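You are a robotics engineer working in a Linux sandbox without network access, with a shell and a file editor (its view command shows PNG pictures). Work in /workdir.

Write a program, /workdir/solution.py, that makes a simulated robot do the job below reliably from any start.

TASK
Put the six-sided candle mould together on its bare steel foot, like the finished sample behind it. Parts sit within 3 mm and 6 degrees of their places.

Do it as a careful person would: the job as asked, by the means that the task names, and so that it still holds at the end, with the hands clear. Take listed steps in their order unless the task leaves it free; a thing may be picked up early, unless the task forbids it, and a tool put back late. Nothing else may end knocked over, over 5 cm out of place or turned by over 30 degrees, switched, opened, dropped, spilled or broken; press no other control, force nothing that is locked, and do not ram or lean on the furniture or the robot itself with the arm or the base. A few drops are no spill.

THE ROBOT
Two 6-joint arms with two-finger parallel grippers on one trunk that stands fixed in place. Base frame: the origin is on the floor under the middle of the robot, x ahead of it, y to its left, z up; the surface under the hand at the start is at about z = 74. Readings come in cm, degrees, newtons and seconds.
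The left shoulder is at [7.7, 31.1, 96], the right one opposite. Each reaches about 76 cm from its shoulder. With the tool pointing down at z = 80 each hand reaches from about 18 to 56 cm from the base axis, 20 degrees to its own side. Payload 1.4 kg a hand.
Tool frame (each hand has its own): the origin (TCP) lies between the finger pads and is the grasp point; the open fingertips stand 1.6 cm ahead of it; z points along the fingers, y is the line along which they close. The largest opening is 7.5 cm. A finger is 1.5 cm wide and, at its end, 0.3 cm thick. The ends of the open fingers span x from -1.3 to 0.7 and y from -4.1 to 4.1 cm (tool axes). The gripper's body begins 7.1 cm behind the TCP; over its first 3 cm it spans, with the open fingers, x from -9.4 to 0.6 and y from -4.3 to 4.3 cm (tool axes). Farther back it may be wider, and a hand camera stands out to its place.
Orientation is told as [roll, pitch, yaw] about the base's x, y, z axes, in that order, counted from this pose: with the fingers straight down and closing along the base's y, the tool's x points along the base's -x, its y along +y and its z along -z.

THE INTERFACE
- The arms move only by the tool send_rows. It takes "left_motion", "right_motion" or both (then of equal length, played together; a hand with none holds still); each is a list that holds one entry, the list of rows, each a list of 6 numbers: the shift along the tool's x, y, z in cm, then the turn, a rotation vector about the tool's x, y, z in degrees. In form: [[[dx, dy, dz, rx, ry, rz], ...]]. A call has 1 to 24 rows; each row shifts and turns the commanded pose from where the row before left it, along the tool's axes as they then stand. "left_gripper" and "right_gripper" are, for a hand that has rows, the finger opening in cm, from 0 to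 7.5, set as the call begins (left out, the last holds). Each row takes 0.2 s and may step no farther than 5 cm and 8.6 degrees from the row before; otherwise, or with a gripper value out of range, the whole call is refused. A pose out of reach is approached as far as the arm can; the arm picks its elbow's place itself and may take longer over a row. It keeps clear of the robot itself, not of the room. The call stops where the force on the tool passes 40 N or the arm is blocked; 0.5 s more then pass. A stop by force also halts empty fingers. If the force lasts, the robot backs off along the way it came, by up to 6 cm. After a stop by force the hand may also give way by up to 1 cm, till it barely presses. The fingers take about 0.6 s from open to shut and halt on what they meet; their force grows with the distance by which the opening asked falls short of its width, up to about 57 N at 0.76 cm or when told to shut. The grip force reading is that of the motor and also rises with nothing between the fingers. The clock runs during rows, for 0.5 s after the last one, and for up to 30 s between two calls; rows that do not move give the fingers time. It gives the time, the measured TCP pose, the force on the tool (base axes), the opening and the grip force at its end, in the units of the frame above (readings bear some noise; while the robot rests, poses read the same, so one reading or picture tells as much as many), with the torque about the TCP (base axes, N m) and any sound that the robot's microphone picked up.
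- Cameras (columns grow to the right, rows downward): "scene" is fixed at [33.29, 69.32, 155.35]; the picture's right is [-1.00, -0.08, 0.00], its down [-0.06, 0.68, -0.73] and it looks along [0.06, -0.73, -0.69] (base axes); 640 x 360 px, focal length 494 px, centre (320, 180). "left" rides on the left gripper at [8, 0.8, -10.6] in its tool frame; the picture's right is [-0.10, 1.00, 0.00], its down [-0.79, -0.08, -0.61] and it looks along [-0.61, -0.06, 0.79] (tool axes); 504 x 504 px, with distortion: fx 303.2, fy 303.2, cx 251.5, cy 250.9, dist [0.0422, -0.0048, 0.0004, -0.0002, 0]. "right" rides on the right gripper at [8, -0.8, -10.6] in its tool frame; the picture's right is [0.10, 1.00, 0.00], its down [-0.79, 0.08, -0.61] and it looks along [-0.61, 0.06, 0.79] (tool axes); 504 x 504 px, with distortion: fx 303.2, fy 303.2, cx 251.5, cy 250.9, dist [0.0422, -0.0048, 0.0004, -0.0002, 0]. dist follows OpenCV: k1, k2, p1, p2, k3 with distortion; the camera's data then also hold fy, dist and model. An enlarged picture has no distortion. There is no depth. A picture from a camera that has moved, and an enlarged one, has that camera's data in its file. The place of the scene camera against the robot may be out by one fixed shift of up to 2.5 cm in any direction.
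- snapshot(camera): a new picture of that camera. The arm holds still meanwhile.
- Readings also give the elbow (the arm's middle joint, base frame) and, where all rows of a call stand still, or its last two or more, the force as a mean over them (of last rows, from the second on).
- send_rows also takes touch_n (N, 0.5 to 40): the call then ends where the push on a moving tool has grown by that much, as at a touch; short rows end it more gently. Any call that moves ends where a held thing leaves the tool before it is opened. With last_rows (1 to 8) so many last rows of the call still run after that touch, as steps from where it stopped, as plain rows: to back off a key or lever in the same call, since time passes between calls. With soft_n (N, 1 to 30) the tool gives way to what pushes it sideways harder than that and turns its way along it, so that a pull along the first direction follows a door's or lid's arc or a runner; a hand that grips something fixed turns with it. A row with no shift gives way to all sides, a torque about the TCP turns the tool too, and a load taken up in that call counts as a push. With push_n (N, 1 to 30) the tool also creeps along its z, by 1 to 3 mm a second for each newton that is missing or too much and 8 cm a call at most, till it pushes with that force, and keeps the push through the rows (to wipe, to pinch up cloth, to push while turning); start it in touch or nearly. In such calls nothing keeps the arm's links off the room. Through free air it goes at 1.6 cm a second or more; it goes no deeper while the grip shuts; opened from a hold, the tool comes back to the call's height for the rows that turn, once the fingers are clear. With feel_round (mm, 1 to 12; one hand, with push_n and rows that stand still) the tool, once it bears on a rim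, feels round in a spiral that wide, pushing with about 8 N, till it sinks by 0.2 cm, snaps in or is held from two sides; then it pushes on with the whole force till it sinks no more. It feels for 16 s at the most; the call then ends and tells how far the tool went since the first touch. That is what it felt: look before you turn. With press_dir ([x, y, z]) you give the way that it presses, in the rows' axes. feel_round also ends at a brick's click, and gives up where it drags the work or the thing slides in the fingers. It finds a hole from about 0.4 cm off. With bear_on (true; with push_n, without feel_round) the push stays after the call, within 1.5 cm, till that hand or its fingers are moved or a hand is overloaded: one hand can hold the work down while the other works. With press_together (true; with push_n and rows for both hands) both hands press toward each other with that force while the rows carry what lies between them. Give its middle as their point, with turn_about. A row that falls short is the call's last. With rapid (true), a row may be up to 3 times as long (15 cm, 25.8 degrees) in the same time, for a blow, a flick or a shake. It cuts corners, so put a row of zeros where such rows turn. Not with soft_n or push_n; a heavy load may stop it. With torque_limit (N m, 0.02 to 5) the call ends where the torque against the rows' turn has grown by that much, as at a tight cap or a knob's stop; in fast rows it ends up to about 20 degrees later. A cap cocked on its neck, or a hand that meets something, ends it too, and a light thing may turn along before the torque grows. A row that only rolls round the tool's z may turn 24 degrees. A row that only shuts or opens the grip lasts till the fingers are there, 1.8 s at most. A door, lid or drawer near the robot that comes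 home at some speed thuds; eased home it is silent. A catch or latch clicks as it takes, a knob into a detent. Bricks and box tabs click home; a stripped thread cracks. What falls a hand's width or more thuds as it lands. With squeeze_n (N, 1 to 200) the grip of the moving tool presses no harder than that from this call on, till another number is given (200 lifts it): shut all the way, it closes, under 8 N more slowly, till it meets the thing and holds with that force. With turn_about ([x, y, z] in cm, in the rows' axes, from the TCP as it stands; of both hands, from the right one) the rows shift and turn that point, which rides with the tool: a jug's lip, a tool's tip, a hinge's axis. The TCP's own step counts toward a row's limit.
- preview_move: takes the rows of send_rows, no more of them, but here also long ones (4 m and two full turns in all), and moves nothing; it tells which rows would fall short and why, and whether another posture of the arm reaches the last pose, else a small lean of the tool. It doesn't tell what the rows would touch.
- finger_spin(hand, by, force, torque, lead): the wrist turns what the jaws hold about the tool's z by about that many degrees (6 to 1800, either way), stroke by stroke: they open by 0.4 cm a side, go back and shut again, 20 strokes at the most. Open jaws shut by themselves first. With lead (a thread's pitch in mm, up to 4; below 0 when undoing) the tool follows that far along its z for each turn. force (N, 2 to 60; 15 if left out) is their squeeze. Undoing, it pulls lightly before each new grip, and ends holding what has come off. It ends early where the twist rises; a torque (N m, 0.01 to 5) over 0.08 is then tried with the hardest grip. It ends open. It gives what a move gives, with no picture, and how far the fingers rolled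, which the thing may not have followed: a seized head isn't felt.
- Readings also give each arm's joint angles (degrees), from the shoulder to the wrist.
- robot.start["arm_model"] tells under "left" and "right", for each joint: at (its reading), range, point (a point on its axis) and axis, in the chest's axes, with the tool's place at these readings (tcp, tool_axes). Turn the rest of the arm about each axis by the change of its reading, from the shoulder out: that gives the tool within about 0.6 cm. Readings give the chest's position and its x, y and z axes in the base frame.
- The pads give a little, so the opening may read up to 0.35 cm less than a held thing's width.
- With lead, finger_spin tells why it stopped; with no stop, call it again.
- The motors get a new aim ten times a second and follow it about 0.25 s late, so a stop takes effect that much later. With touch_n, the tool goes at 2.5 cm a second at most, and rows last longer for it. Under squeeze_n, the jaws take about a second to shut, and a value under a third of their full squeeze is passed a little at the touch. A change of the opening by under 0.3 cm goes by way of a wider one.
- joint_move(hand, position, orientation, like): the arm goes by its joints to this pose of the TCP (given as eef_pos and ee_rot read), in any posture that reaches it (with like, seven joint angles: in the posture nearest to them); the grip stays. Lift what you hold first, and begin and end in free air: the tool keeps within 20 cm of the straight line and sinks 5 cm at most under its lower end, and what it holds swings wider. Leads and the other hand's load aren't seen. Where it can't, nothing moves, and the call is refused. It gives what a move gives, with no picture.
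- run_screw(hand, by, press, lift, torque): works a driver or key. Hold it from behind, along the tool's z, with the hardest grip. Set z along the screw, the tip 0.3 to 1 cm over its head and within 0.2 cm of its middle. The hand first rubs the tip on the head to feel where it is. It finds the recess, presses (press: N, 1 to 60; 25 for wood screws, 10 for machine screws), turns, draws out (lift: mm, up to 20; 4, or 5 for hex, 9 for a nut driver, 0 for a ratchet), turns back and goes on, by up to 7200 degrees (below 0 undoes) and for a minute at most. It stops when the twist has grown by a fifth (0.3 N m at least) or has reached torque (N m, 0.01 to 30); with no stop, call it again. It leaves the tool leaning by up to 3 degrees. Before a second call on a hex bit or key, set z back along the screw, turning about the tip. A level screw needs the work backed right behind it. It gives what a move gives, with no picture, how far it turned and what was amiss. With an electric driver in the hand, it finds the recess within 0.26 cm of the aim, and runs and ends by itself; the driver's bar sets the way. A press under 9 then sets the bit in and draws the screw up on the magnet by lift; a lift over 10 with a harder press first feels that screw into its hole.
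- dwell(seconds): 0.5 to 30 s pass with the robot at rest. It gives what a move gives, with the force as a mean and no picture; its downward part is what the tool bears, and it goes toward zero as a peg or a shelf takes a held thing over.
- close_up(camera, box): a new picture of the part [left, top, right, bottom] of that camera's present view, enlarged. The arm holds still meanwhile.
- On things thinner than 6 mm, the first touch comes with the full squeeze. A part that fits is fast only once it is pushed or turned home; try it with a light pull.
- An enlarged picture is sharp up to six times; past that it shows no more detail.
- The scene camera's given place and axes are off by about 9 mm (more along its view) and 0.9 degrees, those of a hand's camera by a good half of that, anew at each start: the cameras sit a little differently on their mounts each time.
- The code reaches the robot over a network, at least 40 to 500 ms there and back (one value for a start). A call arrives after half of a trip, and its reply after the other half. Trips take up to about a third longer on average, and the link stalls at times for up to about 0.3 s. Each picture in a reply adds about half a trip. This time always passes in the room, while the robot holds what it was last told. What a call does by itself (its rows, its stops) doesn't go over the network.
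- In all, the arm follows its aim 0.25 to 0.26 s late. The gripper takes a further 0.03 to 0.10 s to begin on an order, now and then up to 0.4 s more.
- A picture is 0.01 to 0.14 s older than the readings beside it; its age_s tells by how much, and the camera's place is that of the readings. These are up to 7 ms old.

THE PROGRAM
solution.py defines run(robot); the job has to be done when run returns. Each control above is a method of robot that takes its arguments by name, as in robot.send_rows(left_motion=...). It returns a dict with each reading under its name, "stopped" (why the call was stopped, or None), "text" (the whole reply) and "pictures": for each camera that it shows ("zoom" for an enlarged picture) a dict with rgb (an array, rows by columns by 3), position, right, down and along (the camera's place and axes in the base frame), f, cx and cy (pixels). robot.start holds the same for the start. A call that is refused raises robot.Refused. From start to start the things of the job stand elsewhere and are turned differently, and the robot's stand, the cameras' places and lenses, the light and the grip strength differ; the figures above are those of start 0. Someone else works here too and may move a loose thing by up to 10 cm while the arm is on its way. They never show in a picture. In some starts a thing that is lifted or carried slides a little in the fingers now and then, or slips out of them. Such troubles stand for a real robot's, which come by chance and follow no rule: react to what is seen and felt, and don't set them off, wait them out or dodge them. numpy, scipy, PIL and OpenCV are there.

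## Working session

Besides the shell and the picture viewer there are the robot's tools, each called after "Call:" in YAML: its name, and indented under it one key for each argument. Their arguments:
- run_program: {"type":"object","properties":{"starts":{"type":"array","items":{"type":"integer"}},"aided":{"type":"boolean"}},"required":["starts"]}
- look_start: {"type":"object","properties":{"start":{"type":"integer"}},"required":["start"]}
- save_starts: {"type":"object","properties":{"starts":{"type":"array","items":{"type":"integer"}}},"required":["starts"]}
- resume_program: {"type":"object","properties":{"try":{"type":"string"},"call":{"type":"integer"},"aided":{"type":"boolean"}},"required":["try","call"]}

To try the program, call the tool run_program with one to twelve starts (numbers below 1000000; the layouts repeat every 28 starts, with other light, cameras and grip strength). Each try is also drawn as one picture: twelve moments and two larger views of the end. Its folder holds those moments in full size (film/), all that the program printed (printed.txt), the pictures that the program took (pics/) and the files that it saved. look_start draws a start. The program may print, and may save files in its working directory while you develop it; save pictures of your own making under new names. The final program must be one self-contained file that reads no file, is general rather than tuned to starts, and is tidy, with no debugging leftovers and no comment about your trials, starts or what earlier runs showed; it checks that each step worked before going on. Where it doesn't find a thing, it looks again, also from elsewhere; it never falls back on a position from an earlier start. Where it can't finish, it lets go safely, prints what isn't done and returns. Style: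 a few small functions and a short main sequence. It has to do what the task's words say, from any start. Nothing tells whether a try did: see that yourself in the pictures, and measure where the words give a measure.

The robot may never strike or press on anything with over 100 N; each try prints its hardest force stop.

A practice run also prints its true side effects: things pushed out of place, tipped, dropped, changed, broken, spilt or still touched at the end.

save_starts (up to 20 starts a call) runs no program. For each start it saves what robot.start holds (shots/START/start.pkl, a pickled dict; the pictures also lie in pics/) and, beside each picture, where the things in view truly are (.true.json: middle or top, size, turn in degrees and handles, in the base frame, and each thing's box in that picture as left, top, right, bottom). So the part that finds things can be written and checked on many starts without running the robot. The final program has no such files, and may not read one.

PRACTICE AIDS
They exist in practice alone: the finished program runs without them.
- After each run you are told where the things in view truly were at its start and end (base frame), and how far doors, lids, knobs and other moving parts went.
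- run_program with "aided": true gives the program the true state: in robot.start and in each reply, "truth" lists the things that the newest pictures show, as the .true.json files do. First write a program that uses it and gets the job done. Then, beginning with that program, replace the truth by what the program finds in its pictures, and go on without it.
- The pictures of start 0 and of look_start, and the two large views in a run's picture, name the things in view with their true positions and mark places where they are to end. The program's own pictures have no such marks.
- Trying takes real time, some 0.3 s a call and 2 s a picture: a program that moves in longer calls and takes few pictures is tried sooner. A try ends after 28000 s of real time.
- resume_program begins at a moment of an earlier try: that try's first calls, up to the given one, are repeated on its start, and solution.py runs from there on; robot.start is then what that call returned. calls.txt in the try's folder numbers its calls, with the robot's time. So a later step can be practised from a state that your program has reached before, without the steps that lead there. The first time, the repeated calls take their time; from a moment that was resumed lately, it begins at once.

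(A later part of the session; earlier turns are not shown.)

```bash
cd /workdir; cat src/80_work.py dev/debug.py dev/build.py dev/lib.py
```

```text
# ---------------------------------------------------------------- picking and placing

SQUEEZE = 40


def measure(bench, arm, part, slack):
    """Renews the pose of a part on the table from a close view. False if it is not there."""
    thing = bench.block if part is bench.pin else part
    view = bench.view(arm, thing.corners, thing)
    if part is bench.pin and slack < 0.5:
        T, match = fit(PIN, part.T, [bench.view(arm, part.corners, part)], 0.3, 1.5, 0.1)
        return match > GOOD_MATCH
    T, match = fit(thing.shape, thing.T, [view], slack, 0.7, 6 * slack, tries=24)
    if match < GOOD_MATCH:
        return False
    thing.T = T
    if part is bench.pin:
        part.T = pose(part.T[:3, :3], T[:3, 3] + (0, 0, PIN_IN_BLOCK))
    return True


def stand_off(bench, arm, part, T):
    """A pose turned like T from which the camera sees the whole of a part."""
    sight = T[:3, :3] @ rot('y', -16) @ (0, 0, 1)
    for distance in (24, 27, 30, 34, 38):
        goal = pose(T[:3, :3], part.middle - distance * sight - T[:3, :3] @ arm.mount[:3, 3])
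        if margin(arm.solve(goal)) > 3 and bench.route(arm, goal):
            return goal
    return raised(T, 6)


def pick(bench, arm, part, grasp):
    bench.park(bench.other(arm))
    if abs(arm.opening - grasp.opening) > 0.3:
        arm.fingers(grasp.opening)
    bench.travel(arm, stand_off(bench, arm, part, part.T @ grasp.pose))
    if not measure(bench, arm, part, 0.8):
        raise Moved(part)
    fingertips = apply(part.T @ grasp.pose, FINGER_PLATE)[:, 2].min()
    hover = part.corners[:, 2].max() - fingertips + 0.7
    bench.travel(arm, raised(part.T @ grasp.pose, hover + 2))
    arm.line(raised(part.T @ grasp.pose, hover))
    for _ in range(4):
        arm.settle(raised(part.T @ grasp.pose, hover))
        if not measure(bench, arm, part, 0.3):
            raise Moved(part)
        miss = twist(inv(raised(part.T @ grasp.pose, hover)) @ arm.tool)
        if np.abs(miss[:2]).max() < 0.13 and np.abs(miss[3:]).max() < 1:
            break
    arm.line(part.T @ grasp.pose, 0.25)
    if not measure(bench, arm, part, 0.2):
        raise Moved(part)
    arm.fingers(0, SQUEEZE)
    if not grasp.width - 0.45 < arm.opening < grasp.width + 0.3:
        raise Trouble(f'the grip on the {part.name} failed')
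    arm.load, arm.grip = part, inv(arm.tool) @ part.T
    arm.line(raised(arm.tool, PIN_LIFT if part is bench.pin else 3), 0.5)


def mould_shape(bench):
    fitted = [part for part in bench.parts if part.seat is not None and part is not bench.pin]
    return Shape('pale', FOOT.at(np.eye(4)), *[part.shape.at(part.seat) for part in fitted]), fitted


def watch(bench, arm, points, slack):
    """Views from both hands in one frame: that in which the working arm sees the mould."""
    shape, fitted = mould_shape(bench)
    points = np.r_[apply(bench.foot.T, shape.corners), points]
    own = bench.view(arm, points, bench.foot, *fitted)
    T, match = fit(shape, bench.foot.T, [own], slack, slack + 0.3, tries=20)
    if match < MOULD_MATCH:
        raise Trouble('the mould is not seen where it was')
    bench.foot.T = T
    for part in bench.parts:
        if part.seat is not None:
            part.T = T @ part.seat
    second = bench.view(bench.other(arm), points, bench.foot, *fitted)
    U, match = fit(shape, T, [second], 0.8, 1.0, tries=20)
    return [own, second.moved(T @ inv(U))] if match > MOULD_MATCH else [own]


def observe(bench, arm, slack):
    """The pose of the held part on the foot."""
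    part = arm.load
    views = watch(bench, arm, apply(arm.tool @ arm.grip, part.shape.corners), slack)
    for view in views:
        view.blockers = bench.blockers(part)
    T, match = fit(part.shape, arm.tool @ arm.grip, views, slack * 0.6, slack * 5, 0.1 if part is bench.pin else None, tries=24)
    if match < MOULD_MATCH:
        raise Trouble(f'the {part.name} is not seen in the hand')
    arm.grip = inv(arm.tool) @ T
    return inv(bench.foot.T) @ T


def carrying(bench, arm, place):
    """The tool pose that brings the held part to a pose on the foot."""
    return bench.foot.T @ place @ inv(arm.grip)


def align(bench, arm, place):
    """Brings the held part to a pose on the foot, by sight."""
    arm.line(carrying(bench, arm, place), 0.6)
    for attempt in range(6):
        arm.settle(carrying(bench, arm, place))
        miss = twist(inv(place) @ observe(bench, arm, 0.25))
        if np.linalg.norm(miss[:2]) < 0.08 + 0.02 * attempt and abs(miss[2]) < 0.3 and np.abs(miss[3:]).max() < 1.2:
            return


def sink(bench, arm, seat, height, lowest):
    """Lowers the held part toward its seat, step by step. False if it catches."""
    while height > lowest + 0.01:
        height = lowest if height - lowest < 1.7 else height - 1.3
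        target = raised(seat, height)
        arm.line(carrying(bench, arm, raised(target, -0.15 * (height == 0))), 0.15)
        for attempt in range(3):
            miss = twist(inv(target) @ observe(bench, arm, 0.25))
            if miss[2] < (0.35 if height else 0.13) and np.abs(miss[3:]).max() < 3.5:
                break
            if attempt == 2:
                return False
            arm.settle(carrying(bench, arm, raised(target, -0.25)), 0.8)
    return True


def gate(bench, arm, seat):
    """A pose near the mould at which the camera sees both it and the held part."""
    shape = arm.load.shape
    T = carrying(bench, arm, raised(seat, ENTRY[shape] + 2.3) @ shift(y=2.5 * (shape is HALF)))
    eye, ahead = apply(T, arm.mount[:3, 3]), unit(np.cross(T[:3, 1], (0, 0, 1)))
    pitch = np.degrees(np.arctan2(T[:3, 2] @ ahead, -T[2, 2]))
    back = (eye[2] - TABLE - FLOOR) * np.tan(np.radians(min(pitch + 8, 60))) - (bench.foot.T[:3, 3] - eye) @ ahead
    return shift(*-ahead * max(back, 0) * (shape is not HALF)) @ T


def insert(bench, arm, seat):
    part, shape = arm.load, arm.load.shape
    bench.travel(arm, gate(bench, arm, seat))
    observe(bench, arm, 0.7)
    stations = {HALF: [raised(seat, ENTRY[HALF] + 0.5) @ shift(y=0.12)], COLLAR: [raised(seat, ENTRY[COLLAR] + 0.5)],
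                PIN: [raised(seat, BOSS - PIN_SEAT + 0.5)], CAP: [raised(seat, ENTRY[CAP] + 0.3), raised(seat, CAP_SKIRT + 0.5)]}[shape]
    if shape is CAP:
        check(bench, arm, bench.pin)
        stations[0] = shift(*apply(bench.pin.seat, (0, 0, PIN_LONG))[:2]) @ stations[0]
    arm.line(carrying(bench, arm, shift(*stations[0][:2, 3]) @ raised(seat, ENTRY[shape] + 1.5) @ shift(y=0.8 * (shape is HALF))))
    for _ in range(4):
        for station, lowest in zip(stations, [station[2, 3] - seat[2, 3] for station in stations[1:]] + [0]):
            align(bench, arm, station)
            if not sink(bench, arm, seat, station[2, 3] - seat[2, 3], lowest):
                break
        else:
            return
    raise Trouble(f'the {part.name} does not go in')


def check(bench, arm, part):
    """Measures a part on the foot; True if it sits in its place."""
    views = watch(bench, arm, part.corners, 0.4)
    for view in views:
        view.blockers = bench.blockers(part)
    T, match = fit(part.shape, part.T, views, 0.15, 1.5, 0.1 if part is bench.pin else None)
    miss = twist(inv(bench.foot.T @ seats(part.shape, heading(part.seat[:2, 0]))[0]) @ T)
    if part is bench.pin:
        part.seat = inv(bench.foot.T) @ T
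    return match > MOULD_MATCH and np.linalg.norm(miss[:3]) < 0.25 and np.abs(miss[3:]).max() < 4


def install(bench, move):
    arm, part = move.arm, move.part
    pick(bench, arm, part, move.grasp)
    insert(bench, arm, move.target)
    arm.fingers(min(move.grasp.width + 1.5, OPEN))
    arm.load, part.seat, part.T = None, move.target, bench.foot.T @ move.target
    top = max(thing.corners[:, 2].max() for thing in bench.parts if thing.seat is not None)
    arm.line(raised(arm.tool, top + 2.5 - apply(arm.tool, FINGER_PLATE)[:, 2].min()), 0.5)
    if not check(bench, arm, part):
        raise Trouble(f'the {part.name} does not sit in its place')


class Moved(Trouble):
    def __init__(self, part):
        super().__init__(f'the {part.name} is no longer where it was')
        part.T = None


MOULD_MATCH = 0.35


def run(robot):
    bench = Bench(robot)
    bench.calibrate()
    for _ in range(8):
        if all(part.seat is not None for part in bench.parts):
            break
        bench.survey()
        try:
            install(bench, next_move(bench))
        except Moved as trouble:
            print(trouble)
    for arm in bench.arms:
        bench.park(arm)

# ---- development only
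import pickle, time, traceback
np.set_printoptions(precision=2,suppress=True,linewidth=200)
NAMES={FOOT:'foot',HALF:'half',COLLAR:'collar',CAP:'cap',PIN:'pin',BLOCK:'block',SAMPLE:'sample'}
DBG={'n':0,'log':open('trace.txt','w'),'fits':[],'t':0,'calls':0,'depth':0}
def log(*a):
    print(f"{DBG['calls']:4d} {DBG['t']:6.1f}"+' '*DBG['depth'],*a,file=DBG['log'],flush=True)
_fit=fit
def _draw(v,shape,T,text):
    img=v.rgb.copy()
    for a,b in v.pixels(apply(T,visible_edges(shape,T,v)[0])):
        cv2.line(img,tuple(((a+(b-a)*.3)*16).astype(int)),tuple(((a+(b-a)*.7)*16).astype(int)),(255,255,0),1,cv2.LINE_AA,4)
    cv2.putText(img,text,(3,14),0,.5,(0,255,0),1)
    return img
def fit(shape,guess,views,*a,**k):
    t=time.time();T,m=_fit(shape,guess,views,*a,**k)
    DBG['n']+=1;n=DBG['n'];name=NAMES.get(shape,'mould' if shape.paint=='pale' else 'fingers')
    c=shift(*shape.middle)
    log(f'fit#{n} {name} m={m:.2f} d={twist(inv(guess@c)@T@c)} at={T[:3,3]} tilt={tilt(T):.1f} vis={[round(float(visible_edges(shape,T,v)[2]),2) for v in views]} {time.time()-t:.1f}s')
    cv2.imwrite(f'fit{n:03d}.jpg',np.hstack([_draw(v,shape,T,f'{n} {name} {m:.2f}') for v in views])[:,:,::-1],[1,80])
    DBG['fits'].append((n,name,guess,T,m,a,k,[(v.pic_id,v.camera,v.blockers.astype(np.float16) if 0 else None) for v in views]))
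    return T,m
_vinit=View.__init__
def _vi(self,picture,*a):
    _vinit(self,picture,*a);self.pic_id=picture.get('id')
View.__init__=_vi
def _wrap(owner,name,show=None):
    get=(lambda:owner[name]) if isinstance(owner,dict) else (lambda:getattr(owner,name))
    f=get()
    def g(*a,**k):
        d=' '.join(x.name if isinstance(x,Thing) else x.side if isinstance(x,Arm) else '%s%s'%(x[:3,3],'') if isinstance(x,np.ndarray) and x.shape==(4,4) else '%.2f'%x if isinstance(x,(int,float)) else '' for x in a)
        log('>',name,d);DBG['depth']+=1
        try: r=f(*a,**k)
        except Exception as e:
            log('!',name,repr(e));raise
        finally: DBG['depth']-=1
        if show: log('<',name,show(r,*a))
        return r
    owner.__setitem__(name,g) if isinstance(owner,dict) else setattr(owner,name,g)
G=globals()
for n,s in dict(pick=lambda r,b,a,p,g:f'opening {a.opening}',insert=None,align=None,sink=lambda r,*a:r,check=lambda r,*a:r,observe=lambda r,*a:twist(r@inv(pose(rot('z',round(heading(r[:2,0])/20)*20)))),
    next_move=lambda m,*a:f'{m.part.name} {m.arm.side} cost {m.cost:.1f} final {m.final} q={m.arm.solve(m.part.T@m.grasp.pose).round()} pitch {180-tilt(m.part.T@m.grasp.pose):.0f}',
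    adjust=lambda r,arms,s:f'{r[:3,3]} {heading(r[:2,0]):.1f} {arms[0].offset} {arms[1].offset}',recover=None,put_down=None).items():
    if n in G:_wrap(G,n,s)
for n,s in dict(travel=None,visit=None,seek=lambda r,*a:r,confirm=lambda r,*a:'%.2f'%r[1],survey=None).items():_wrap(Bench,n,s)
for n in ('line','settle'):_wrap(Arm,n,lambda r,a,g,*x:f'miss {a.tool[:3,3]-g[:3,3]} {apart(a.tool,g)[1]:.1f}')
_wrap(Arm,'fingers',lambda r,a,*x:a.opening)
class Spy:
    def __init__(s,robot): s.r=robot;s.start=robot.start;s.Refused=robot.Refused
    def __getattr__(s,name):
        def call(**k):
            r=getattr(s.r,name)(**k);DBG['calls']+=1;DBG['t']=r.get('time',DBG['t'])
            for p in r.get('pictures',{}).values(): p['id']=DBG['calls']
            if r.get('stopped'): log('STOPPED',r['stopped'])
            extra=[l for l in r['text'].split('\n') if any(w in l.lower() for w in('sound','heard','thud','click','reach','slip','left the'))]
            if extra: log('TEXT',extra)
            if r.get('truth') and name!='send_rows':
                now=[(t['name'].split()[-1],t['centre'],t.get('yaw'),t.get('tilt')) for t in r['truth'] if any(w in t['name'] for w in('half','collar','cap','pin','foot'))]
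                new=[x for x in now if str(x) not in DBG.setdefault('seen',set())]
                DBG['seen']|={str(x) for x in new}
                if new: log('TRUTH',*new)
            return r
        return call
_run=run
def run(robot):
    t=time.time()
    try: _run(Spy(robot))
    except Exception:
        log(traceback.format_exc());print(traceback.format_exc()[-700:])
    print('calls',DBG['calls'],'fits',DBG['n'],'real %.0f cpu %.0f'%(time.time()-t,time.process_time()))
import glob,sys
fs=sorted(glob.glob('/workdir/src/[1-8]*.py'))+['/workdir/dev/'+a for a in sys.argv[1:]]
open('/workdir/solution.py','w').write(''.join(open(f).read() for f in fs))
import glob,pickle,json,time,os,sys
for f in sorted(glob.glob('/workdir/src/[1-8]*.py')): exec(compile(open(f).read(),f,'exec'))
np.set_printoptions(precision=2,suppress=True,linewidth=160)
def cam_of(p): return pose(square(np.c_[p['right'],p['down'],p['along']]),p['position'])
def draw(v,items,sc=1.0,text=None):
    img=cv2.resize(v.rgb,None,fx=sc,fy=sc,interpolation=cv2.INTER_CUBIC)
    for it in items:
        shape,T=it[:2];col=it[2] if len(it)>2 else (255,255,0)
        for a,b in (v.pixels(apply(T,visible_edges(shape,T,v)[0]))+.5)*sc-.5:
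            cv2.line(img,tuple(((a+(b-a)*.3)*16).astype(int)),tuple(((a+(b-a)*.7)*16).astype(int)),col,1,cv2.LINE_AA,4)
    if text: cv2.putText(img,text,(3,14),0,.5,(255,255,0),1)
    return img
def mont(ims,n,name='/workdir/pics/m.png'):
    ims=list(ims)
    while len(ims)%n: ims.append(ims[0]*0)
    cv2.imwrite(name,np.vstack([np.hstack(ims[i:i+n]) for i in range(0,len(ims),n)])[:,:,::-1])
def eul(T): return Rotation.from_matrix(T[:3,:3]).as_euler('ZYX',degrees=True)
```

```bash
cd /workdir; cut -c1-190 runs/015_start24/trace.txt | grep -v '> line\|> settle\|> fingers\|> observe\|> confirm\|< confirm\|> travel' | sed -n '175,400p'
```

```text
  86  178.1  < line miss [-0.02  0.02 -0.01] 0.2
  87  178.1  fit#83 half m=0.76 d=[-0.11  0.05 -0.03 -0.03 -0.04 -0.14] at=[48.53 12.34 74.03] tilt=0.3 vis=[1.0] 0.1s
  88  181.2  < fingers 0.21
  89  183.6  < line miss [-0.04  0.08 -0.16] 0.4
  89  183.6 < pick opening 0.21
  89  183.6 > insert  left [0.  0.  1.8]
  91  191.5   < line miss [-0.12  0.03 -0.16] 0.5
  92  191.5   TRUTH ('half', [36.1, -0.6, 83.4], 90.0, 1)
  92  191.5   fit#84 mould m=0.75 d=[ 0.13  0.22 -0.11  0.07 -0.06 -0.02] at=[40.32 -1.16 74.18] tilt=0.6 vis=[0.39] 0.1s
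  93  191.5   fit#85 mould m=0.74 d=[ 0.39 -0.39 -0.42 -0.04 -0.26  0.12] at=[39.91 -1.56 73.76] tilt=0.8 vis=[0.66] 0.1s
  93  191.5   fit#86 half m=0.58 d=[ 0.16 -0.12  0.03 -0.25 -0.2  -0.18] at=[37.7  -0.69 79.38] tilt=0.9 vis=[0.88, 0.83] 0.1s
  93  191.5  < observe [-0.41 -2.68  5.17 -0.35  0.25 -0.02]
  94  194.0  < line miss [0.21 0.02 0.03] 0.2
  94  194.0  > align  left [-0.   -0.12  3.4 ]
  95  195.6   < line miss [0.11 0.03 0.03] 0.3
  96  200.1   < settle miss [-0.04  0.13 -0.19] 0.4
  97  200.1    TRUTH ('half', [41.3, -1.0, 80.0], -90.0, 0) ('half', [38.7, -0.8, 81.4], 90.0, 1)
  97  200.1    fit#87 mould m=0.74 d=[ 0.02 -0.03  0.06 -0.19 -0.03  0.08] at=[40.27 -1.18 74.24] tilt=0.8 vis=[0.44] 0.1s
  98  200.1    fit#88 mould m=0.77 d=[ 0.34 -0.35 -0.51  0.16 -0.38  0.32] at=[39.92 -1.55 73.74] tilt=0.8 vis=[0.58] 0.1s
  98  200.1    fit#89 half m=0.57 d=[ 0.    0.   -0.    0.19 -0.09 -0.05] at=[40.22 -0.93 77.36] tilt=1.0 vis=[0.88, 0.86] 0.1s
  98  200.1   < observe [-0.24 -0.09  3.12 -0.25  0.29 -0.09]
  99  205.3   < settle miss [ 0.05  0.1  -0.35] 0.4
 100  205.3    TRUTH ('half', [38.7, -0.8, 81.3], 90.0, 1)
 100  205.3    fit#90 mould m=0.74 d=[-0.03  0.02  0.01 -0.03 -0.01  0.03] at=[40.28 -1.16 74.25] tilt=0.8 vis=[0.44] 0.1s
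 101  205.3    fit#91 mould m=0.75 d=[ 0.38 -0.38 -0.5   0.12 -0.32  0.53] at=[39.9  -1.56 73.75] tilt=0.9 vis=[0.58] 0.1s
 101  205.3    fit#92 half m=0.57 d=[ 0.    0.    0.   -0.01  0.03 -0.11] at=[40.26 -0.96 77.27] tilt=1.0 vis=[0.88, 0.86] 0.1s
 101  205.3   < observe [-0.18 -0.07  3.02 -0.22  0.21 -0.04]
 102  210.6   < settle miss [ 0.04 -0.    0.02] 0.2
 103  210.6    TRUTH ('half', [38.7, -0.9, 81.6], 90.0, 1)
 103  210.6    fit#93 mould m=0.71 d=[ 0.    0.01 -0.03 -0.02  0.03  0.03] at=[40.29 -1.16 74.22] tilt=0.8 vis=[0.43] 0.1s
 104  210.6    fit#94 mould m=0.75 d=[ 0.37 -0.39 -0.48  0.26 -0.39 -0.05] at=[39.91 -1.56 73.75] tilt=0.8 vis=[0.59] 0.1s
 104  210.6    fit#95 half m=0.57 d=[-0.01 -0.02 -0.01 -0.04 -0.    0.27] at=[40.31 -1.12 77.6 ] tilt=0.9 vis=[0.88, 0.86] 0.1s
 104  210.6   < observe [-0.03 -0.03  3.38  0.04 -0.2   0.14]
 104  210.6  > sink  left [0.  0.  1.8] 1.60 0.00
 105  215.0   < line miss [-0.04 -0.04  0.16] 0.2
 106  215.0    TRUTH ('half', [38.7, -1.0, 80.1], 90.0, 1)
 106  215.0    fit#96 mould m=0.73 d=[ 0.01  0.    0.01  0.23 -0.15 -0.19] at=[40.31 -1.18 74.23] tilt=0.7 vis=[0.49] 0.1s
 107  215.0    fit#97 mould m=0.69 d=[ 0.37 -0.37 -0.49 -0.11 -0.22  0.41] at=[39.92 -1.57 73.74] tilt=0.9 vis=[0.54] 0.1s
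 107  215.0    fit#98 half m=0.60 d=[ 0.02  0.03  0.04 -0.06 -0.02 -0.31] at=[40.36 -1.17 76.05] tilt=0.7 vis=[0.79, 0.76] 0.1s
 107  215.0   < observe [-0.    0.03  1.83  0.09 -0.08 -0.03]
 107  215.0  < sink True
 108  218.1 < fingers 1.81
 109  220.9 < line miss [0.11 0.02 0.1 ] 0.1
 109  220.9 > check  left second half
 110  220.9  TRUTH ('half', [38.7, -1.0, 80.0], 90.0, 0)
 110  220.9  fit#99 mould m=0.71 d=[-0.08  0.04  0.07  0.37  0.07  0.2 ] at=[40.39 -1.1  74.29] tilt=0.4 vis=[0.52] 0.2s
 111  220.9  fit#100 mould m=0.78 d=[ 0.44 -0.42 -0.56 -0.44 -0.33 -0.08] at=[39.92 -1.56 73.73] tilt=0.9 vis=[0.55] 0.2s
 111  220.9  fit#101 half m=0.63 d=[ 0.   -0.    0.   -0.2  -0.12 -0.13] at=[40.41 -1.08 76.1 ] tilt=0.2 vis=[0.91, 0.91] 0.1s
 111  220.9 < check True
 111  220.9 > survey 
 111  220.9 > next_move 
 111  220.9 < next_move collar right cost 0.0 final True q=[ 59.  41. 100.  23.   0.   3.] pitch 15
 111  220.9 > pick  right collar 
 114  231.4  fit#102 collar m=0.90 d=[-0.36  0.57  0.32  0.73 -0.41  0.16] at=[27.13  6.18 74.27] tilt=0.4 vis=[0.94] 0.1s
 116  235.0  < line miss [-0.04 -0.1  -0.18] 0.3
 117  239.4  < settle miss [-0.16 -0.13 -0.2 ] 0.7
 118  239.4  TRUTH ('collar', [31.3, 11.5, 74.7], -125.0, 0)
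 118  239.4  fit#103 collar m=0.05 d=[ 0.03  0.16  0.09  0.04 -0.02 -0.22] at=[27.18  6.34 74.36] tilt=0.5 vis=[0.93] 0.1s
 118  239.4  ! pick Moved('the collar is no longer where it was')
 118  239.4 > survey 
 118  239.4  > visit  right  44.00 0.00
 120  243.6  > seek  right collar   36.00 
 121  243.6    fit#104 collar m=0.90 d=[ 0.09  0.16 -0.12 -0.39  0.3  -6.24] at=[31.73 11.06 73.88] tilt=0.5 vis=[0.93] 0.1s
 121  243.6    fit#105 collar m=0.90 d=[ 0.18  0.05 -0.12  0.    0.49  8.73] at=[31.73 11.06 73.88] tilt=0.5 vis=[0.93] 0.1s
 121  243.6  < seek True
 121  243.6 > next_move 
 121  243.6 < next_move collar right cost 0.0 final True q=[58. 55. 75. 35.  1.  4.] pitch 15
 121  243.6 > pick  right collar 
 123  249.1  fit#106 collar m=0.89 d=[-0.49  0.66  0.45  0.87 -0.31  0.28] at=[31.32 11.78 74.33] tilt=0.5 vis=[0.94] 0.1s
 125  252.8  < line miss [-0.   -0.04  0.09] 0.2
 126  257.2  < settle miss [-0.16 -0.06 -0.2 ] 0.2
 127  257.2  fit#107 collar m=0.91 d=[ 0.08 -0.02  0.06 -0.12  0.11 -0.17] at=[31.4  11.75 74.39] tilt=0.4 vis=[0.93] 0.1s
 128  261.9  < settle miss [0.12 0.07 0.25] 0.1
 129  261.9  fit#108 collar m=0.92 d=[-0.01 -0.01 -0.02 -0.02  0.02 -0.02] at=[31.38 11.75 74.37] tilt=0.3 vis=[0.93] 0.1s
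 130  266.6  < settle miss [ 0.03  0.04 -0.09] 0.1
 131  266.6  fit#109 collar m=0.90 d=[-0.09  0.06  0.01  0.01 -0.01  0.12] at=[31.3  11.81 74.38] tilt=0.4 vis=[0.93] 0.1s
 132  271.3  < settle miss [-0.07 -0.05 -0.12] 0.1
 133  271.3  fit#110 collar m=0.90 d=[ 0.02 -0.01 -0.03 -0.01 -0.01 -0.02] at=[31.32 11.8  74.35] tilt=0.3 vis=[0.93] 0.1s
 134  274.3  < line miss [0.04 0.04 0.32] 0.2
 135  274.3  fit#111 collar m=0.92 d=[ 0.06 -0.04 -0.03 -0.02  0.1  -0.08] at=[31.37 11.76 74.32] tilt=0.3 vis=[0.92] 0.1s
 136  277.4  < fingers 5.6
 137  279.8  < line miss [ 0.02  0.05 -0.12] 0.2
 137  279.8 < pick opening 5.6
 137  279.8 > insert  right [0.  0.  5.8]
 139  285.2   < line miss [-0.11  0.05 -0.25] 0.4
 140  285.2   TRUTH ('collar', [40.1, -0.8, 87.2], -150.0, 1)
 140  285.2   fit#112 mould m=0.77 d=[ 0.07 -0.16 -0.19  0.09  0.13 -0.27] at=[40.23 -1.15 74.1 ] tilt=0.2 vis=[0.44] 0.2s
 141  285.2   fit#113 mould m=0.76 d=[-0.16 -0.35 -0.55 -0.31  0.57  0.01] at=[39.86 -0.94 73.55] tilt=0.6 vis=[0.55] 0.2s
 141  285.2   fit#114 collar m=0.90 d=[-0.06  0.04 -0.    0.11 -0.07 -0.08] at=[40.29 -0.95 86.62] tilt=0.5 vis=[0.83, 0.59] 0.1s
 141  285.2  < observe [-0.17  0.02 12.52 -0.31 -0.18  0.42]
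 142  287.6  < line miss [-0.08 -0.06 -0.02] 0.4
 142  287.6  > align  right [ 0.   0.  10.8]
 143  289.3   < line miss [-0.17  0.03  0.02] 0.5
 144  293.7   < settle miss [-0.05  0.04  0.03] 0.2
 145  293.7    TRUTH ('collar', [40.1, -1.1, 85.5], -150.0, 0)
 145  293.7    fit#115 mould m=0.76 d=[-0.11 -0.08  0.07 -0.01  0.04  0.13] at=[40.16 -1.03 74.17] tilt=0.2 vis=[0.43] 0.1s
 146  293.7    fit#116 mould m=0.71 d=[-0.02 -0.27 -0.64 -0.31  0.45 -0.08] at=[39.86 -0.97 73.53] tilt=0.6 vis=[0.5] 0.2s
 146  293.7    fit#117 collar m=0.90 d=[ 0.   -0.    0.01 -0.02  0.03 -0.05] at=[40.22 -1.12 84.97] tilt=0.3 vis=[0.83, 0.59] 0.1s
 146  293.7   < observe [ 0.1   0.03 10.79 -0.08 -0.01 -0.05]
 147  299.0   < settle miss [-0.06 -0.04 -0.07] 0.3
 148  299.0    TRUTH ('collar', [40.0, -1.0, 85.5], -151.0, 0)
 148  299.0    fit#118 mould m=0.78 d=[-0.   -0.02 -0.03 -0.09 -0.02  0.07] at=[40.13 -1.03 74.14] tilt=0.3 vis=[0.43] 0.1s
 149  299.0    fit#119 mould m=0.73 d=[-0.04 -0.26 -0.58 -0.26  0.55 -0.15] at=[39.85 -0.94 73.56] tilt=0.7 vis=[0.5] 0.1s
 149  299.0    fit#120 collar m=0.90 d=[ 0.    0.01 -0.01  0.03 -0.06  0.04] at=[40.12 -1.04 84.9 ] tilt=0.2 vis=[0.83, 0.59] 0.1s
 149  299.0   < observe [ 0.04 -0.06 10.76 -0.01  0.08 -0.29]
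 149  299.0  > sink  right [0.  0.  5.8] 5.00 0.00
 150  302.9   < line miss [-0.06  0.07  0.1 ] 0.2
 151  302.9    TRUTH ('collar', [40.0, -1.0, 84.4], -151.0, 0)
 151  302.9    fit#121 mould m=0.77 d=[-0.05 -0.06 -0.01 -0.04 -0.07  0.04] at=[40.08 -0.98 74.13] tilt=0.3 vis=[0.45] 0.1s
 152  302.9    fit#122 mould m=0.75 d=[ 0.01 -0.21 -0.57 -0.22  0.6  -0.16] at=[39.85 -0.94 73.56] tilt=0.6 vis=[0.45] 0.2s
 152  302.9    fit#123 collar m=0.90 d=[-0.   -0.    0.01 -0.02  0.04 -0.06] at=[40.12 -0.93 83.78] tilt=0.3 vis=[0.64, 0.54] 0.1s
 152  302.9   < observe [-0.01 -0.    9.65 -0.05  0.07 -0.23]
 153  307.0   < line miss [-0.05 -0.    0.14] 0.3
 154  307.0    TRUTH ('collar', [40.0, -1.0, 83.1], -151.0, 0)
 154  307.0    fit#124 mould m=0.73 d=[ 0.01 -0.   -0.02  0.09  0.08 -0.03] at=[40.08 -0.98 74.11] tilt=0.2 vis=[0.49] 0.2s
 155  307.0    fit#125 mould m=0.73 d=[ 0.04 -0.2  -0.57 -0.25  0.48 -0.27] at=[39.86 -0.97 73.53] tilt=0.6 vis=[0.45] 0.2s
 155  307.0    fit#126 collar m=0.87 d=[-0.01 -0.02  0.02 -0.04 -0.12 -0.05] at=[40.07 -0.98 82.48] tilt=0.3 vis=[0.45, 0.52] 0.1s
 155  307.0   < observe [ 0.01 -0.04  8.37 -0.02 -0.04 -0.25]
 156  311.2   < line miss [-0.06  0.01  0.09] 0.3
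 157  311.2    TRUTH ('half', [41.3, -1.0, 80.1], -90.0, 0) ('collar', [40.0, -0.9, 81.7], -150.0, 0)
 157  311.2    fit#127 mould m=0.70 d=[ 0.02  0.01  0.01 -0.01  0.06 -0.04] at=[40.09 -0.99 74.12] tilt=0.2 vis=[0.47] 0.2s
 158  311.2    fit#128 mould m=0.74 d=[ 0.01 -0.22 -0.57 -0.24  0.5  -0.23] at=[39.85 -0.96 73.55] tilt=0.6 vis=[0.42] 0.2s
 158  311.2    fit#129 collar m=0.91 d=[-0.    0.01 -0.01  0.05  0.06  0.18] at=[40.09 -0.94 81.12] tilt=0.3 vis=[0.39, 0.49] 0.1s
 158  311.2   < observe [-0.04 -0.03  7.   -0.06  0.15  0.01]
 159  315.2   < line miss [-0.03  0.03  0.14] 0.2
 160  315.2    TRUTH ('collar', [40.0, -1.0, 80.5], -150.0, 0)
 160  315.2    fit#130 mould m=0.70 d=[ 0.03  0.01 -0.01  0.18  0.1  -0.09] at=[40.12 -1.01 74.1 ] tilt=0.0 vis=[0.43] 0.1s
 161  315.2    fit#131 mould m=0.64 d=[ 0.05 -0.2  -0.61 -0.27  0.32 -0.24] at=[39.89 -1.03 73.49] tilt=0.5 vis=[0.39] 0.2s
 161  315.2    fit#132 collar m=0.92 d=[-0.   -0.    0.02  0.25  0.08  0.09] at=[40.1  -0.98 79.92] tilt=0.4 vis=[0.38, 0.49] 0.1s
 161  315.2   < observe [-0.04 -0.02  5.82 -0.04  0.34  0.12]
 161  315.2  < sink True
 162  318.4 < fingers 7.2
 163  322.2 < line miss [ 0.08 -0.02  0.09] 0.2
 163  322.2 > check  right collar
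 164  322.2  fit#133 mould m=0.72 d=[ 0.    0.07  0.1  -0.05 -0.07 -0.03] at=[40.18 -1.02 74.2 ] tilt=0.1 vis=[0.43] 0.2s
 165  322.2  fit#134 mould m=0.77 d=[ 0.   -0.3  -0.67 -0.29  0.37 -0.04] at=[39.85 -0.98 73.53] tilt=0.5 vis=[0.48] 0.2s
 165  322.2  fit#135 collar m=0.91 d=[-0.03  0.01  0.01  0.16 -0.03 -0.1 ] at=[40.17 -0.99 80.01] tilt=0.1 vis=[0.48, 0.55] 0.1s
 165  322.2 < check True
 165  322.2 > survey 
 165  322.2 > next_move 
 165  322.2 < next_move wick pin right cost 0.0 final True q=[17. 39. 77. 48. -1. -4.] pitch 15
 165  322.2 > pick  right wick pin 
 166  326.4  < fingers 3.02
 168  328.5  fit#136 block m=0.92 d=[ 0.05  0.11  0.15 -0.08 -0.16  2.84] at=[ 49.83 -16.97  74.16] tilt=0.3 vis=[0.95] 0.1s
 170  331.8  < line miss [0.02 0.12 0.13] 0.2
 171  336.2  < settle miss [-0.15  0.03  0.21] 0.3
 173  336.2  fit#137 pin m=0.91 d=[ 0.    0.25  0.02 -0.92 -0.57  0.  ] at=[ 49.9  -16.82  74.68] tilt=1.3 vis=[0.84] 0.1s
 174  340.4  < line miss [ 0.05  0.05 -0.03] 0.3
 176  340.4  fit#138 pin m=0.92 d=[-0.01  0.22 -0.08 -0.84 -0.72  0.  ] at=[ 49.9  -16.84  74.58] tilt=1.3 vis=[0.82] 0.1s
 177  343.9  < fingers 0.29
 178  347.2  < line miss [ 0.11 -0.02 -0.33] 0.2
 178  347.2 < pick opening 0.27
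 178  347.2 > insert  right [0.  0.  0.8]
 180  351.5   < line miss [ 0.05 -0.   -0.09] 0.2
 181  351.5   TRUTH ('pin', [38.3, -3.2, 92.6], -46.0, 1) ('block', [49.9, -16.5, 75.3], -73.0, 0)
 181  351.5   fit#139 mould m=0.72 d=[-0.08 -0.08 -0.11 -0.11 -0.02  0.31] at=[40.09 -0.94 74.09] tilt=0.2 vis=[0.48] 0.2s
 182  351.5   TRUTH ('pin', [38.2, -3.2, 92.6], -46.0, 1)
 182  351.5   fit#140 mould m=0.84 d=[ 0.07 -0.24 -0.55 -0.2   0.45 -0.44] at=[39.83 -0.97 73.54] tilt=0.6 vis=[0.48] 0.2s
 182  351.5   fit#141 pin m=0.93 d=[-0.06  0.01 -0.26  0.43 -1.37  0.  ] at=[38.43 -3.07 86.46] tilt=1.1 vis=[0.78, 0.8] 0.1s
 182  351.5  < observe [ 2.17 -1.67 12.36  0.85  0.9  -0.37]
 183  354.6  < line miss [0.07 0.03 0.08] 0.3
 183  354.6  > align  right [0.  0.  2.8]
 184  359.0   < line miss [ 0.02 -0.1   0.04] 0.1
 185  363.5   < settle miss [ 0.19 -0.12 -0.02] 0.1
 186  363.5    TRUTH ('pin', [40.2, -1.1, 83.0], -48.0, 0)
 186  363.5    fit#142 mould m=0.70 d=[ 0.06  0.    0.02  0.01 -0.04 -0.2 ] at=[40.1  -1.   74.12] tilt=0.2 vis=[0.44] 0.2s
 187  363.5    fit#143 mould m=0.81 d=[ 0.03 -0.24 -0.58 -0.2   0.43 -0.19] at=[39.84 -0.99 73.53] tilt=0.5 vis=[0.48] 0.2s
 187  363.5    fit#144 pin m=0.96 d=[-0.05 -0.02  0.02  0.02 -0.15 -0.  ] at=[40.28 -1.12 76.89] tilt=0.0 vis=[0.43, 0.28] 0.1s
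 187  363.5   < observe [0.12 0.18 2.77 0.2  0.06 0.22]
 188  368.9   < settle miss [ 0.04 -0.04 -0.03] 0.1
 189  368.9    TRUTH ('pin', [40.1, -1.0, 83.1], -50.0, 0)
 189  368.9    fit#145 mould m=0.72 d=[-0.03 -0.01  0.02 -0.    0.03 -0.01] at=[40.08 -0.97 74.14] tilt=0.2 vis=[0.44] 0.2s
 190  368.9    fit#146 mould m=0.81 d=[ 0.03 -0.23 -0.57 -0.19  0.41 -0.17] at=[39.83 -0.96 73.57] tilt=0.5 vis=[0.48] 0.2s
 190  368.9    fit#147 pin m=0.97 d=[-0.    0.    0.01  0.06 -0.02 -0.  ] at=[40.15 -1.   76.92] tilt=0.2 vis=[0.43, 0.28] 0.1s
 190  368.9   < observe [0.04 0.05 2.78 0.   0.13 0.03]
 190  368.9  > sink  right [0.  0.  0.8] 2.00 0.00
 191  372.9   < line miss [-0.07 -0.01  0.09] 0.2
 192  372.9    TRUTH ('pin', [40.0, -1.1, 81.9], -50.0, 0)
 192  372.9    fit#148 mould m=0.71 d=[-0.06 -0.08 -0.05 -0.02 -0.05  0.05] at=[40.01 -0.91 74.09] tilt=0.2 vis=[0.44] 0.2s
 193  372.9    fit#149 mould m=0.81 d=[ 0.11 -0.16 -0.52 -0.17  0.46 -0.21] at=[39.83 -0.97 73.57] tilt=0.5 vis=[0.48] 0.2s
 193  372.9    fit#150 pin m=0.97 d=[-0.01 -0.    0.01  0.03  0.01  0.  ] at=[40.02 -0.96 75.76] tilt=0.2 vis=[0.34, 0.19] 0.1s
 193  372.9   < observe [0.06 0.01 1.67 0.   0.21 0.06]
 194  376.6   < line miss [-0.02 -0.02  0.11] 0.2
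 195  376.6    TRUTH ('pin', [40.0, -1.0, 81.0], -50.0, 0)
 195  376.6    fit#151 mould m=0.71 d=[ 0.01 -0.01 -0.02  0.03 -0.05  0.02] at=[39.99 -0.92 74.07] tilt=0.2 vis=[0.44] 0.2s
 196  376.6    fit#152 mould m=0.80 d=[ 0.1  -0.14 -0.5  -0.18  0.5  -0.25] at=[39.83 -0.97 73.57] tilt=0.5 vis=[0.47] 0.2s
 196  376.6    fit#153 pin m=0.98 d=[ 0.01  0.   -0.   -0.02  0.   -0.  ] at=[39.98 -0.95 74.84] tilt=0.3 vis=[0.24, 0.09] 0.1s
 196  376.6   < observe [ 0.03 -0.02  0.77 -0.11 -0.01  0.16]
 196  376.6  < sink True
 197  379.8 < fingers 1.88
 198  383.1 < line miss [ 0.15 -0.17 -0.12] 0.2
 198  383.1 > check  right wick pin
 199  383.1  TRUTH ('pin', [40.0, -1.0, 80.6], -50.0, 0)
 199  383.1  fit#154 mould m=0.67 d=[ 0.06  0.09  0.1   0.01  0.07 -0.16] at=[40.09 -0.97 74.17] tilt=0.2 vis=[0.44] 0.2s
 200  383.1  fit#155 mould m=0.81 d=[ 0.04 -0.24 -0.6  -0.22  0.44 -0.08] at=[39.83 -0.97 73.57] tilt=0.5 vis=[0.48] 0.2s
 200  383.1  fit#156 pin m=0.90 d=[-0.04 -0.01 -0.05  0.1  -0.46 -0.  ] at=[40.1  -0.96 74.92] tilt=0.3 vis=[0.56, 0.32] 0.1s
 200  383.1 < check True
 200  383.1 > survey 
 200  383.1 > next_move 
 200  383.1 < next_move cap right cost 0.0 final True q=[ 37.  22. 134.   8.  -0.  -1.] pitch 15
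 200  383.1 > pick  right cap 
 201  386.6  < fingers 7.5
 203  390.8  fit#157 cap m=0.75 d=[ 0.09  0.22  0.05 -0.04 -0.14 -0.09] at=[ 29.71 -12.21  74.06] tilt=0.3 vis=[0.64] 0.1s
 205  394.8  < line miss [-0.19 -0.12 -0.13] 0.4
 206  399.3  < settle miss [-0.08 -0.11 -0.02] 0.4
 207  399.3  fit#158 cap m=0.78 d=[ 0.02  0.17 -0.02  0.08 -0.07  0.21] at=[ 29.62 -12.05  74.04] tilt=0.2 vis=[0.67] 0.1s
 208  404.0  < settle miss [0.07 0.07 0.06] 0.2
 209  404.0  fit#159 cap m=0.79 d=[-0.01 -0.04 -0.01 -0.04  0.03 -0.07] at=[ 29.64 -12.09  74.03] tilt=0.3 vis=[0.67] 0.1s
 210  407.4  < line miss [-0.08  0.02 -0.06] 0.2
 211  407.4  fit#160 cap m=0.80 d=[-0.    0.03 -0.03 -0.03 -0.01 -0.03] at=[ 29.62 -12.07  74.  ] tilt=0.3 vis=[0.62] 0.1s
 212  410.5  < fingers 5.53
 213  413.1  < line miss [0.2  0.15 0.3 ] 0.4
 213  413.1 < pick opening 5.53
 213  413.1 > insert  right [0.  0.  9.4]
 214  415.3   < line miss [0.18 0.07 0.16] 0.4
 217  424.4   < line miss [ 0.08 -0.07  0.18] 0.5
 218  424.4   TRUTH ('cap', [40.1, -1.0, 90.6], 150.0, 0)
 218  424.4   fit#161 mould m=0.76 d=[-0.01  0.01 -0.11 -0.   -0.08  0.2 ] at=[40.1  -0.97 74.06] tilt=0.2 vis=[0.4] 0.2s
 219  424.4   TRUTH ('cap', [40.1, -1.0, 90.6], 149.0, 0)
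 219  424.4   fit#162 mould m=0.81 d=[ 0.05 -0.25 -0.48 -0.21  0.52 -0.3 ] at=[39.82 -0.97 73.58] tilt=0.5 vis=[0.48] 0.2s
 219  424.4   fit#163 cap m=0.77 d=[ 0.03  0.05 -0.03  0.04 -0.13  0.02] at=[40.21 -0.97 89.9 ] tilt=0.4 vis=[0.57, 0.3] 0.2s
 219  424.4  < observe [ 0.04  0.07 15.83  0.35  0.52 -0.12]
 219  424.4  > check  right wick pin
 220  424.4   TRUTH ('cap', [40.0, -1.0, 90.2], 149.0, 0)
 220  424.4   fit#164 mould m=0.70 d=[-0.01 -0.01  0.01 -0.03 -0.02 -0.02] at=[40.08 -0.96 74.08] tilt=0.3 vis=[0.4] 0.2s
 221  424.4   fit#165 mould m=0.80 d=[ 0.06 -0.24 -0.51 -0.18  0.52 -0.26] at=[39.82 -0.97 73.57] tilt=0.5 vis=[0.48] 0.2s
```

```bash
cd /workdir; cut -c1-190 runs/015_start24/trace.txt | grep -v '> line\|> settle\|> fingers\|> observe\|> confirm\|< confirm\|> travel\|mould m=' | awk '$1>=219' | head -70; cat runs/015_start24/printed.txt; sed -n '216,226p' runs/015_start24/calls.txt | cut -c1-250
```

```text
 219  424.4   TRUTH ('cap', [40.1, -1.0, 90.6], 149.0, 0)
 219  424.4   fit#163 cap m=0.77 d=[ 0.03  0.05 -0.03  0.04 -0.13  0.02] at=[40.21 -0.97 89.9 ] tilt=0.4 vis=[0.57, 0.3] 0.2s
 219  424.4  < observe [ 0.04  0.07 15.83  0.35  0.52 -0.12]
 219  424.4  > check  right wick pin
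 220  424.4   TRUTH ('cap', [40.0, -1.0, 90.2], 149.0, 0)
 221  424.4   fit#166 pin m=0.93 d=[-0.   -0.    0.01 -0.07  0.04 -0.  ] at=[40.1  -0.96 74.83] tilt=0.2 vis=[0.37, 0.32] 0.1s
 221  424.4  < check True
 222  427.8  < line miss [ 0.09 -0.02  0.09] 0.3
 222  427.8  > align  right [ 0.05 -0.07 13.6 ]
 223  429.6   < line miss [ 0.05 -0.07  0.1 ] 0.4
 224  434.1   < settle miss [ 0.12 -0.07  0.22] 0.2
 225  434.1    TRUTH ('cap', [40.0, -1.0, 88.6], 150.0, 0)
 226  434.1    fit#169 cap m=0.79 d=[-0.   -0.    0.   -0.06 -0.04 -0.  ] at=[40.21 -1.07 87.92] tilt=0.3 vis=[0.57, 0.28] 0.1s
 226  434.1   < observe [ 0.04 -0.03 13.82 -0.06 -0.09 -0.13]
 226  434.1  > sink  right [0.  0.  9.4] 4.20 1.40
 227  438.5   < line miss [-0.08 -0.01 -0.  ] 0.1
 228  438.5    TRUTH ('cap', [40.0, -1.0, 87.1], 150.0, 0)
 229  438.5    fit#172 cap m=0.77 d=[-0.01  0.    0.01 -0.02  0.05 -0.04] at=[40.17 -1.07 86.42] tilt=0.1 vis=[0.57, 0.27] 0.1s
 229  438.5   < observe [ 0.04 -0.03 12.34  0.04  0.11 -0.19]
 230  443.0   < line miss [-0.01  0.03 -0.03] 0.1
 231  443.0    TRUTH ('cap', [40.0, -1.0, 85.6], 150.0, 0)
 232  443.0    fit#175 cap m=0.77 d=[-0.01 -0.    0.01 -0.04  0.07  0.03] at=[40.2  -1.03 84.89] tilt=0.2 vis=[0.56, 0.27] 0.1s
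 232  443.0   < observe [ 0.01  0.04 10.8  -0.15  0.01 -0.01]
 232  443.0  < sink True
 232  443.0  > align  right [ 0.   0.  10.8]
 233  445.4   < line miss [-0.04  0.1  -0.11] 0.1
 234  449.8   < settle miss [0.04 0.   0.11] 0.1
 235  449.8    TRUTH ('pin', [40.0, -1.0, 80.6], -50.0, 1) ('cap', [40.1, -1.0, 85.7], 150.0, 0)
 236  449.8    fit#178 cap m=0.78 d=[-0.01  0.    0.01  0.1   0.03  0.12] at=[40.21 -1.03 85.01] tilt=0.1 vis=[0.56, 0.26] 0.1s
 236  449.8   < observe [ 0.01  0.06 10.88 -0.04  0.06  0.09]
 236  449.8  > sink  right [0.  0.  9.4] 1.40 0.00
 237  454.1   < line miss [0.   0.02 0.1 ] 0.1
 238  454.1    TRUTH ('half', [38.7, -1.0, 80.1], 90.0, 0) ('collar', [40.0, -0.9, 80.5], -150.0, 0) ('cap', [40.0, -1.0, 84.2], 150.0, 0)
 239  454.1    fit#181 cap m=0.79 d=[ 0.02 -0.   -0.02 -0.09 -0.03 -0.09] at=[40.17 -0.98 83.48] tilt=0.2 vis=[0.52, 0.26] 0.1s
 239  454.1   < observe [0.05 0.04 9.41 0.08 0.28 0.09]
 239  454.1  < sink True
 240  457.4 < fingers 7.12
 241  461.2 < line miss [ 0.07  0.02 -0.04] 0.2
 241  461.2 > check  right cap
 243  461.2  fit#184 cap m=0.83 d=[-0.   -0.01  0.01  0.15 -0.15  0.02] at=[40.19 -1.01 83.57] tilt=0.3 vis=[0.61, 0.56] 0.1s
 243  461.2 < check True
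the collar is no longer where it was
calls 244 fits 184 real 520 cpu 52
216 422.2 s send_rows
217 424.4 s send_rows
218 424.6 s close_up
219 425.0 s close_up
220 425.6 s close_up
221 426.0 s close_up
222 427.8 s send_rows
223 429.6 s send_rows
224 434.1 s send_rows
225 434.2 s close_up
226 434.6 s close_up
```

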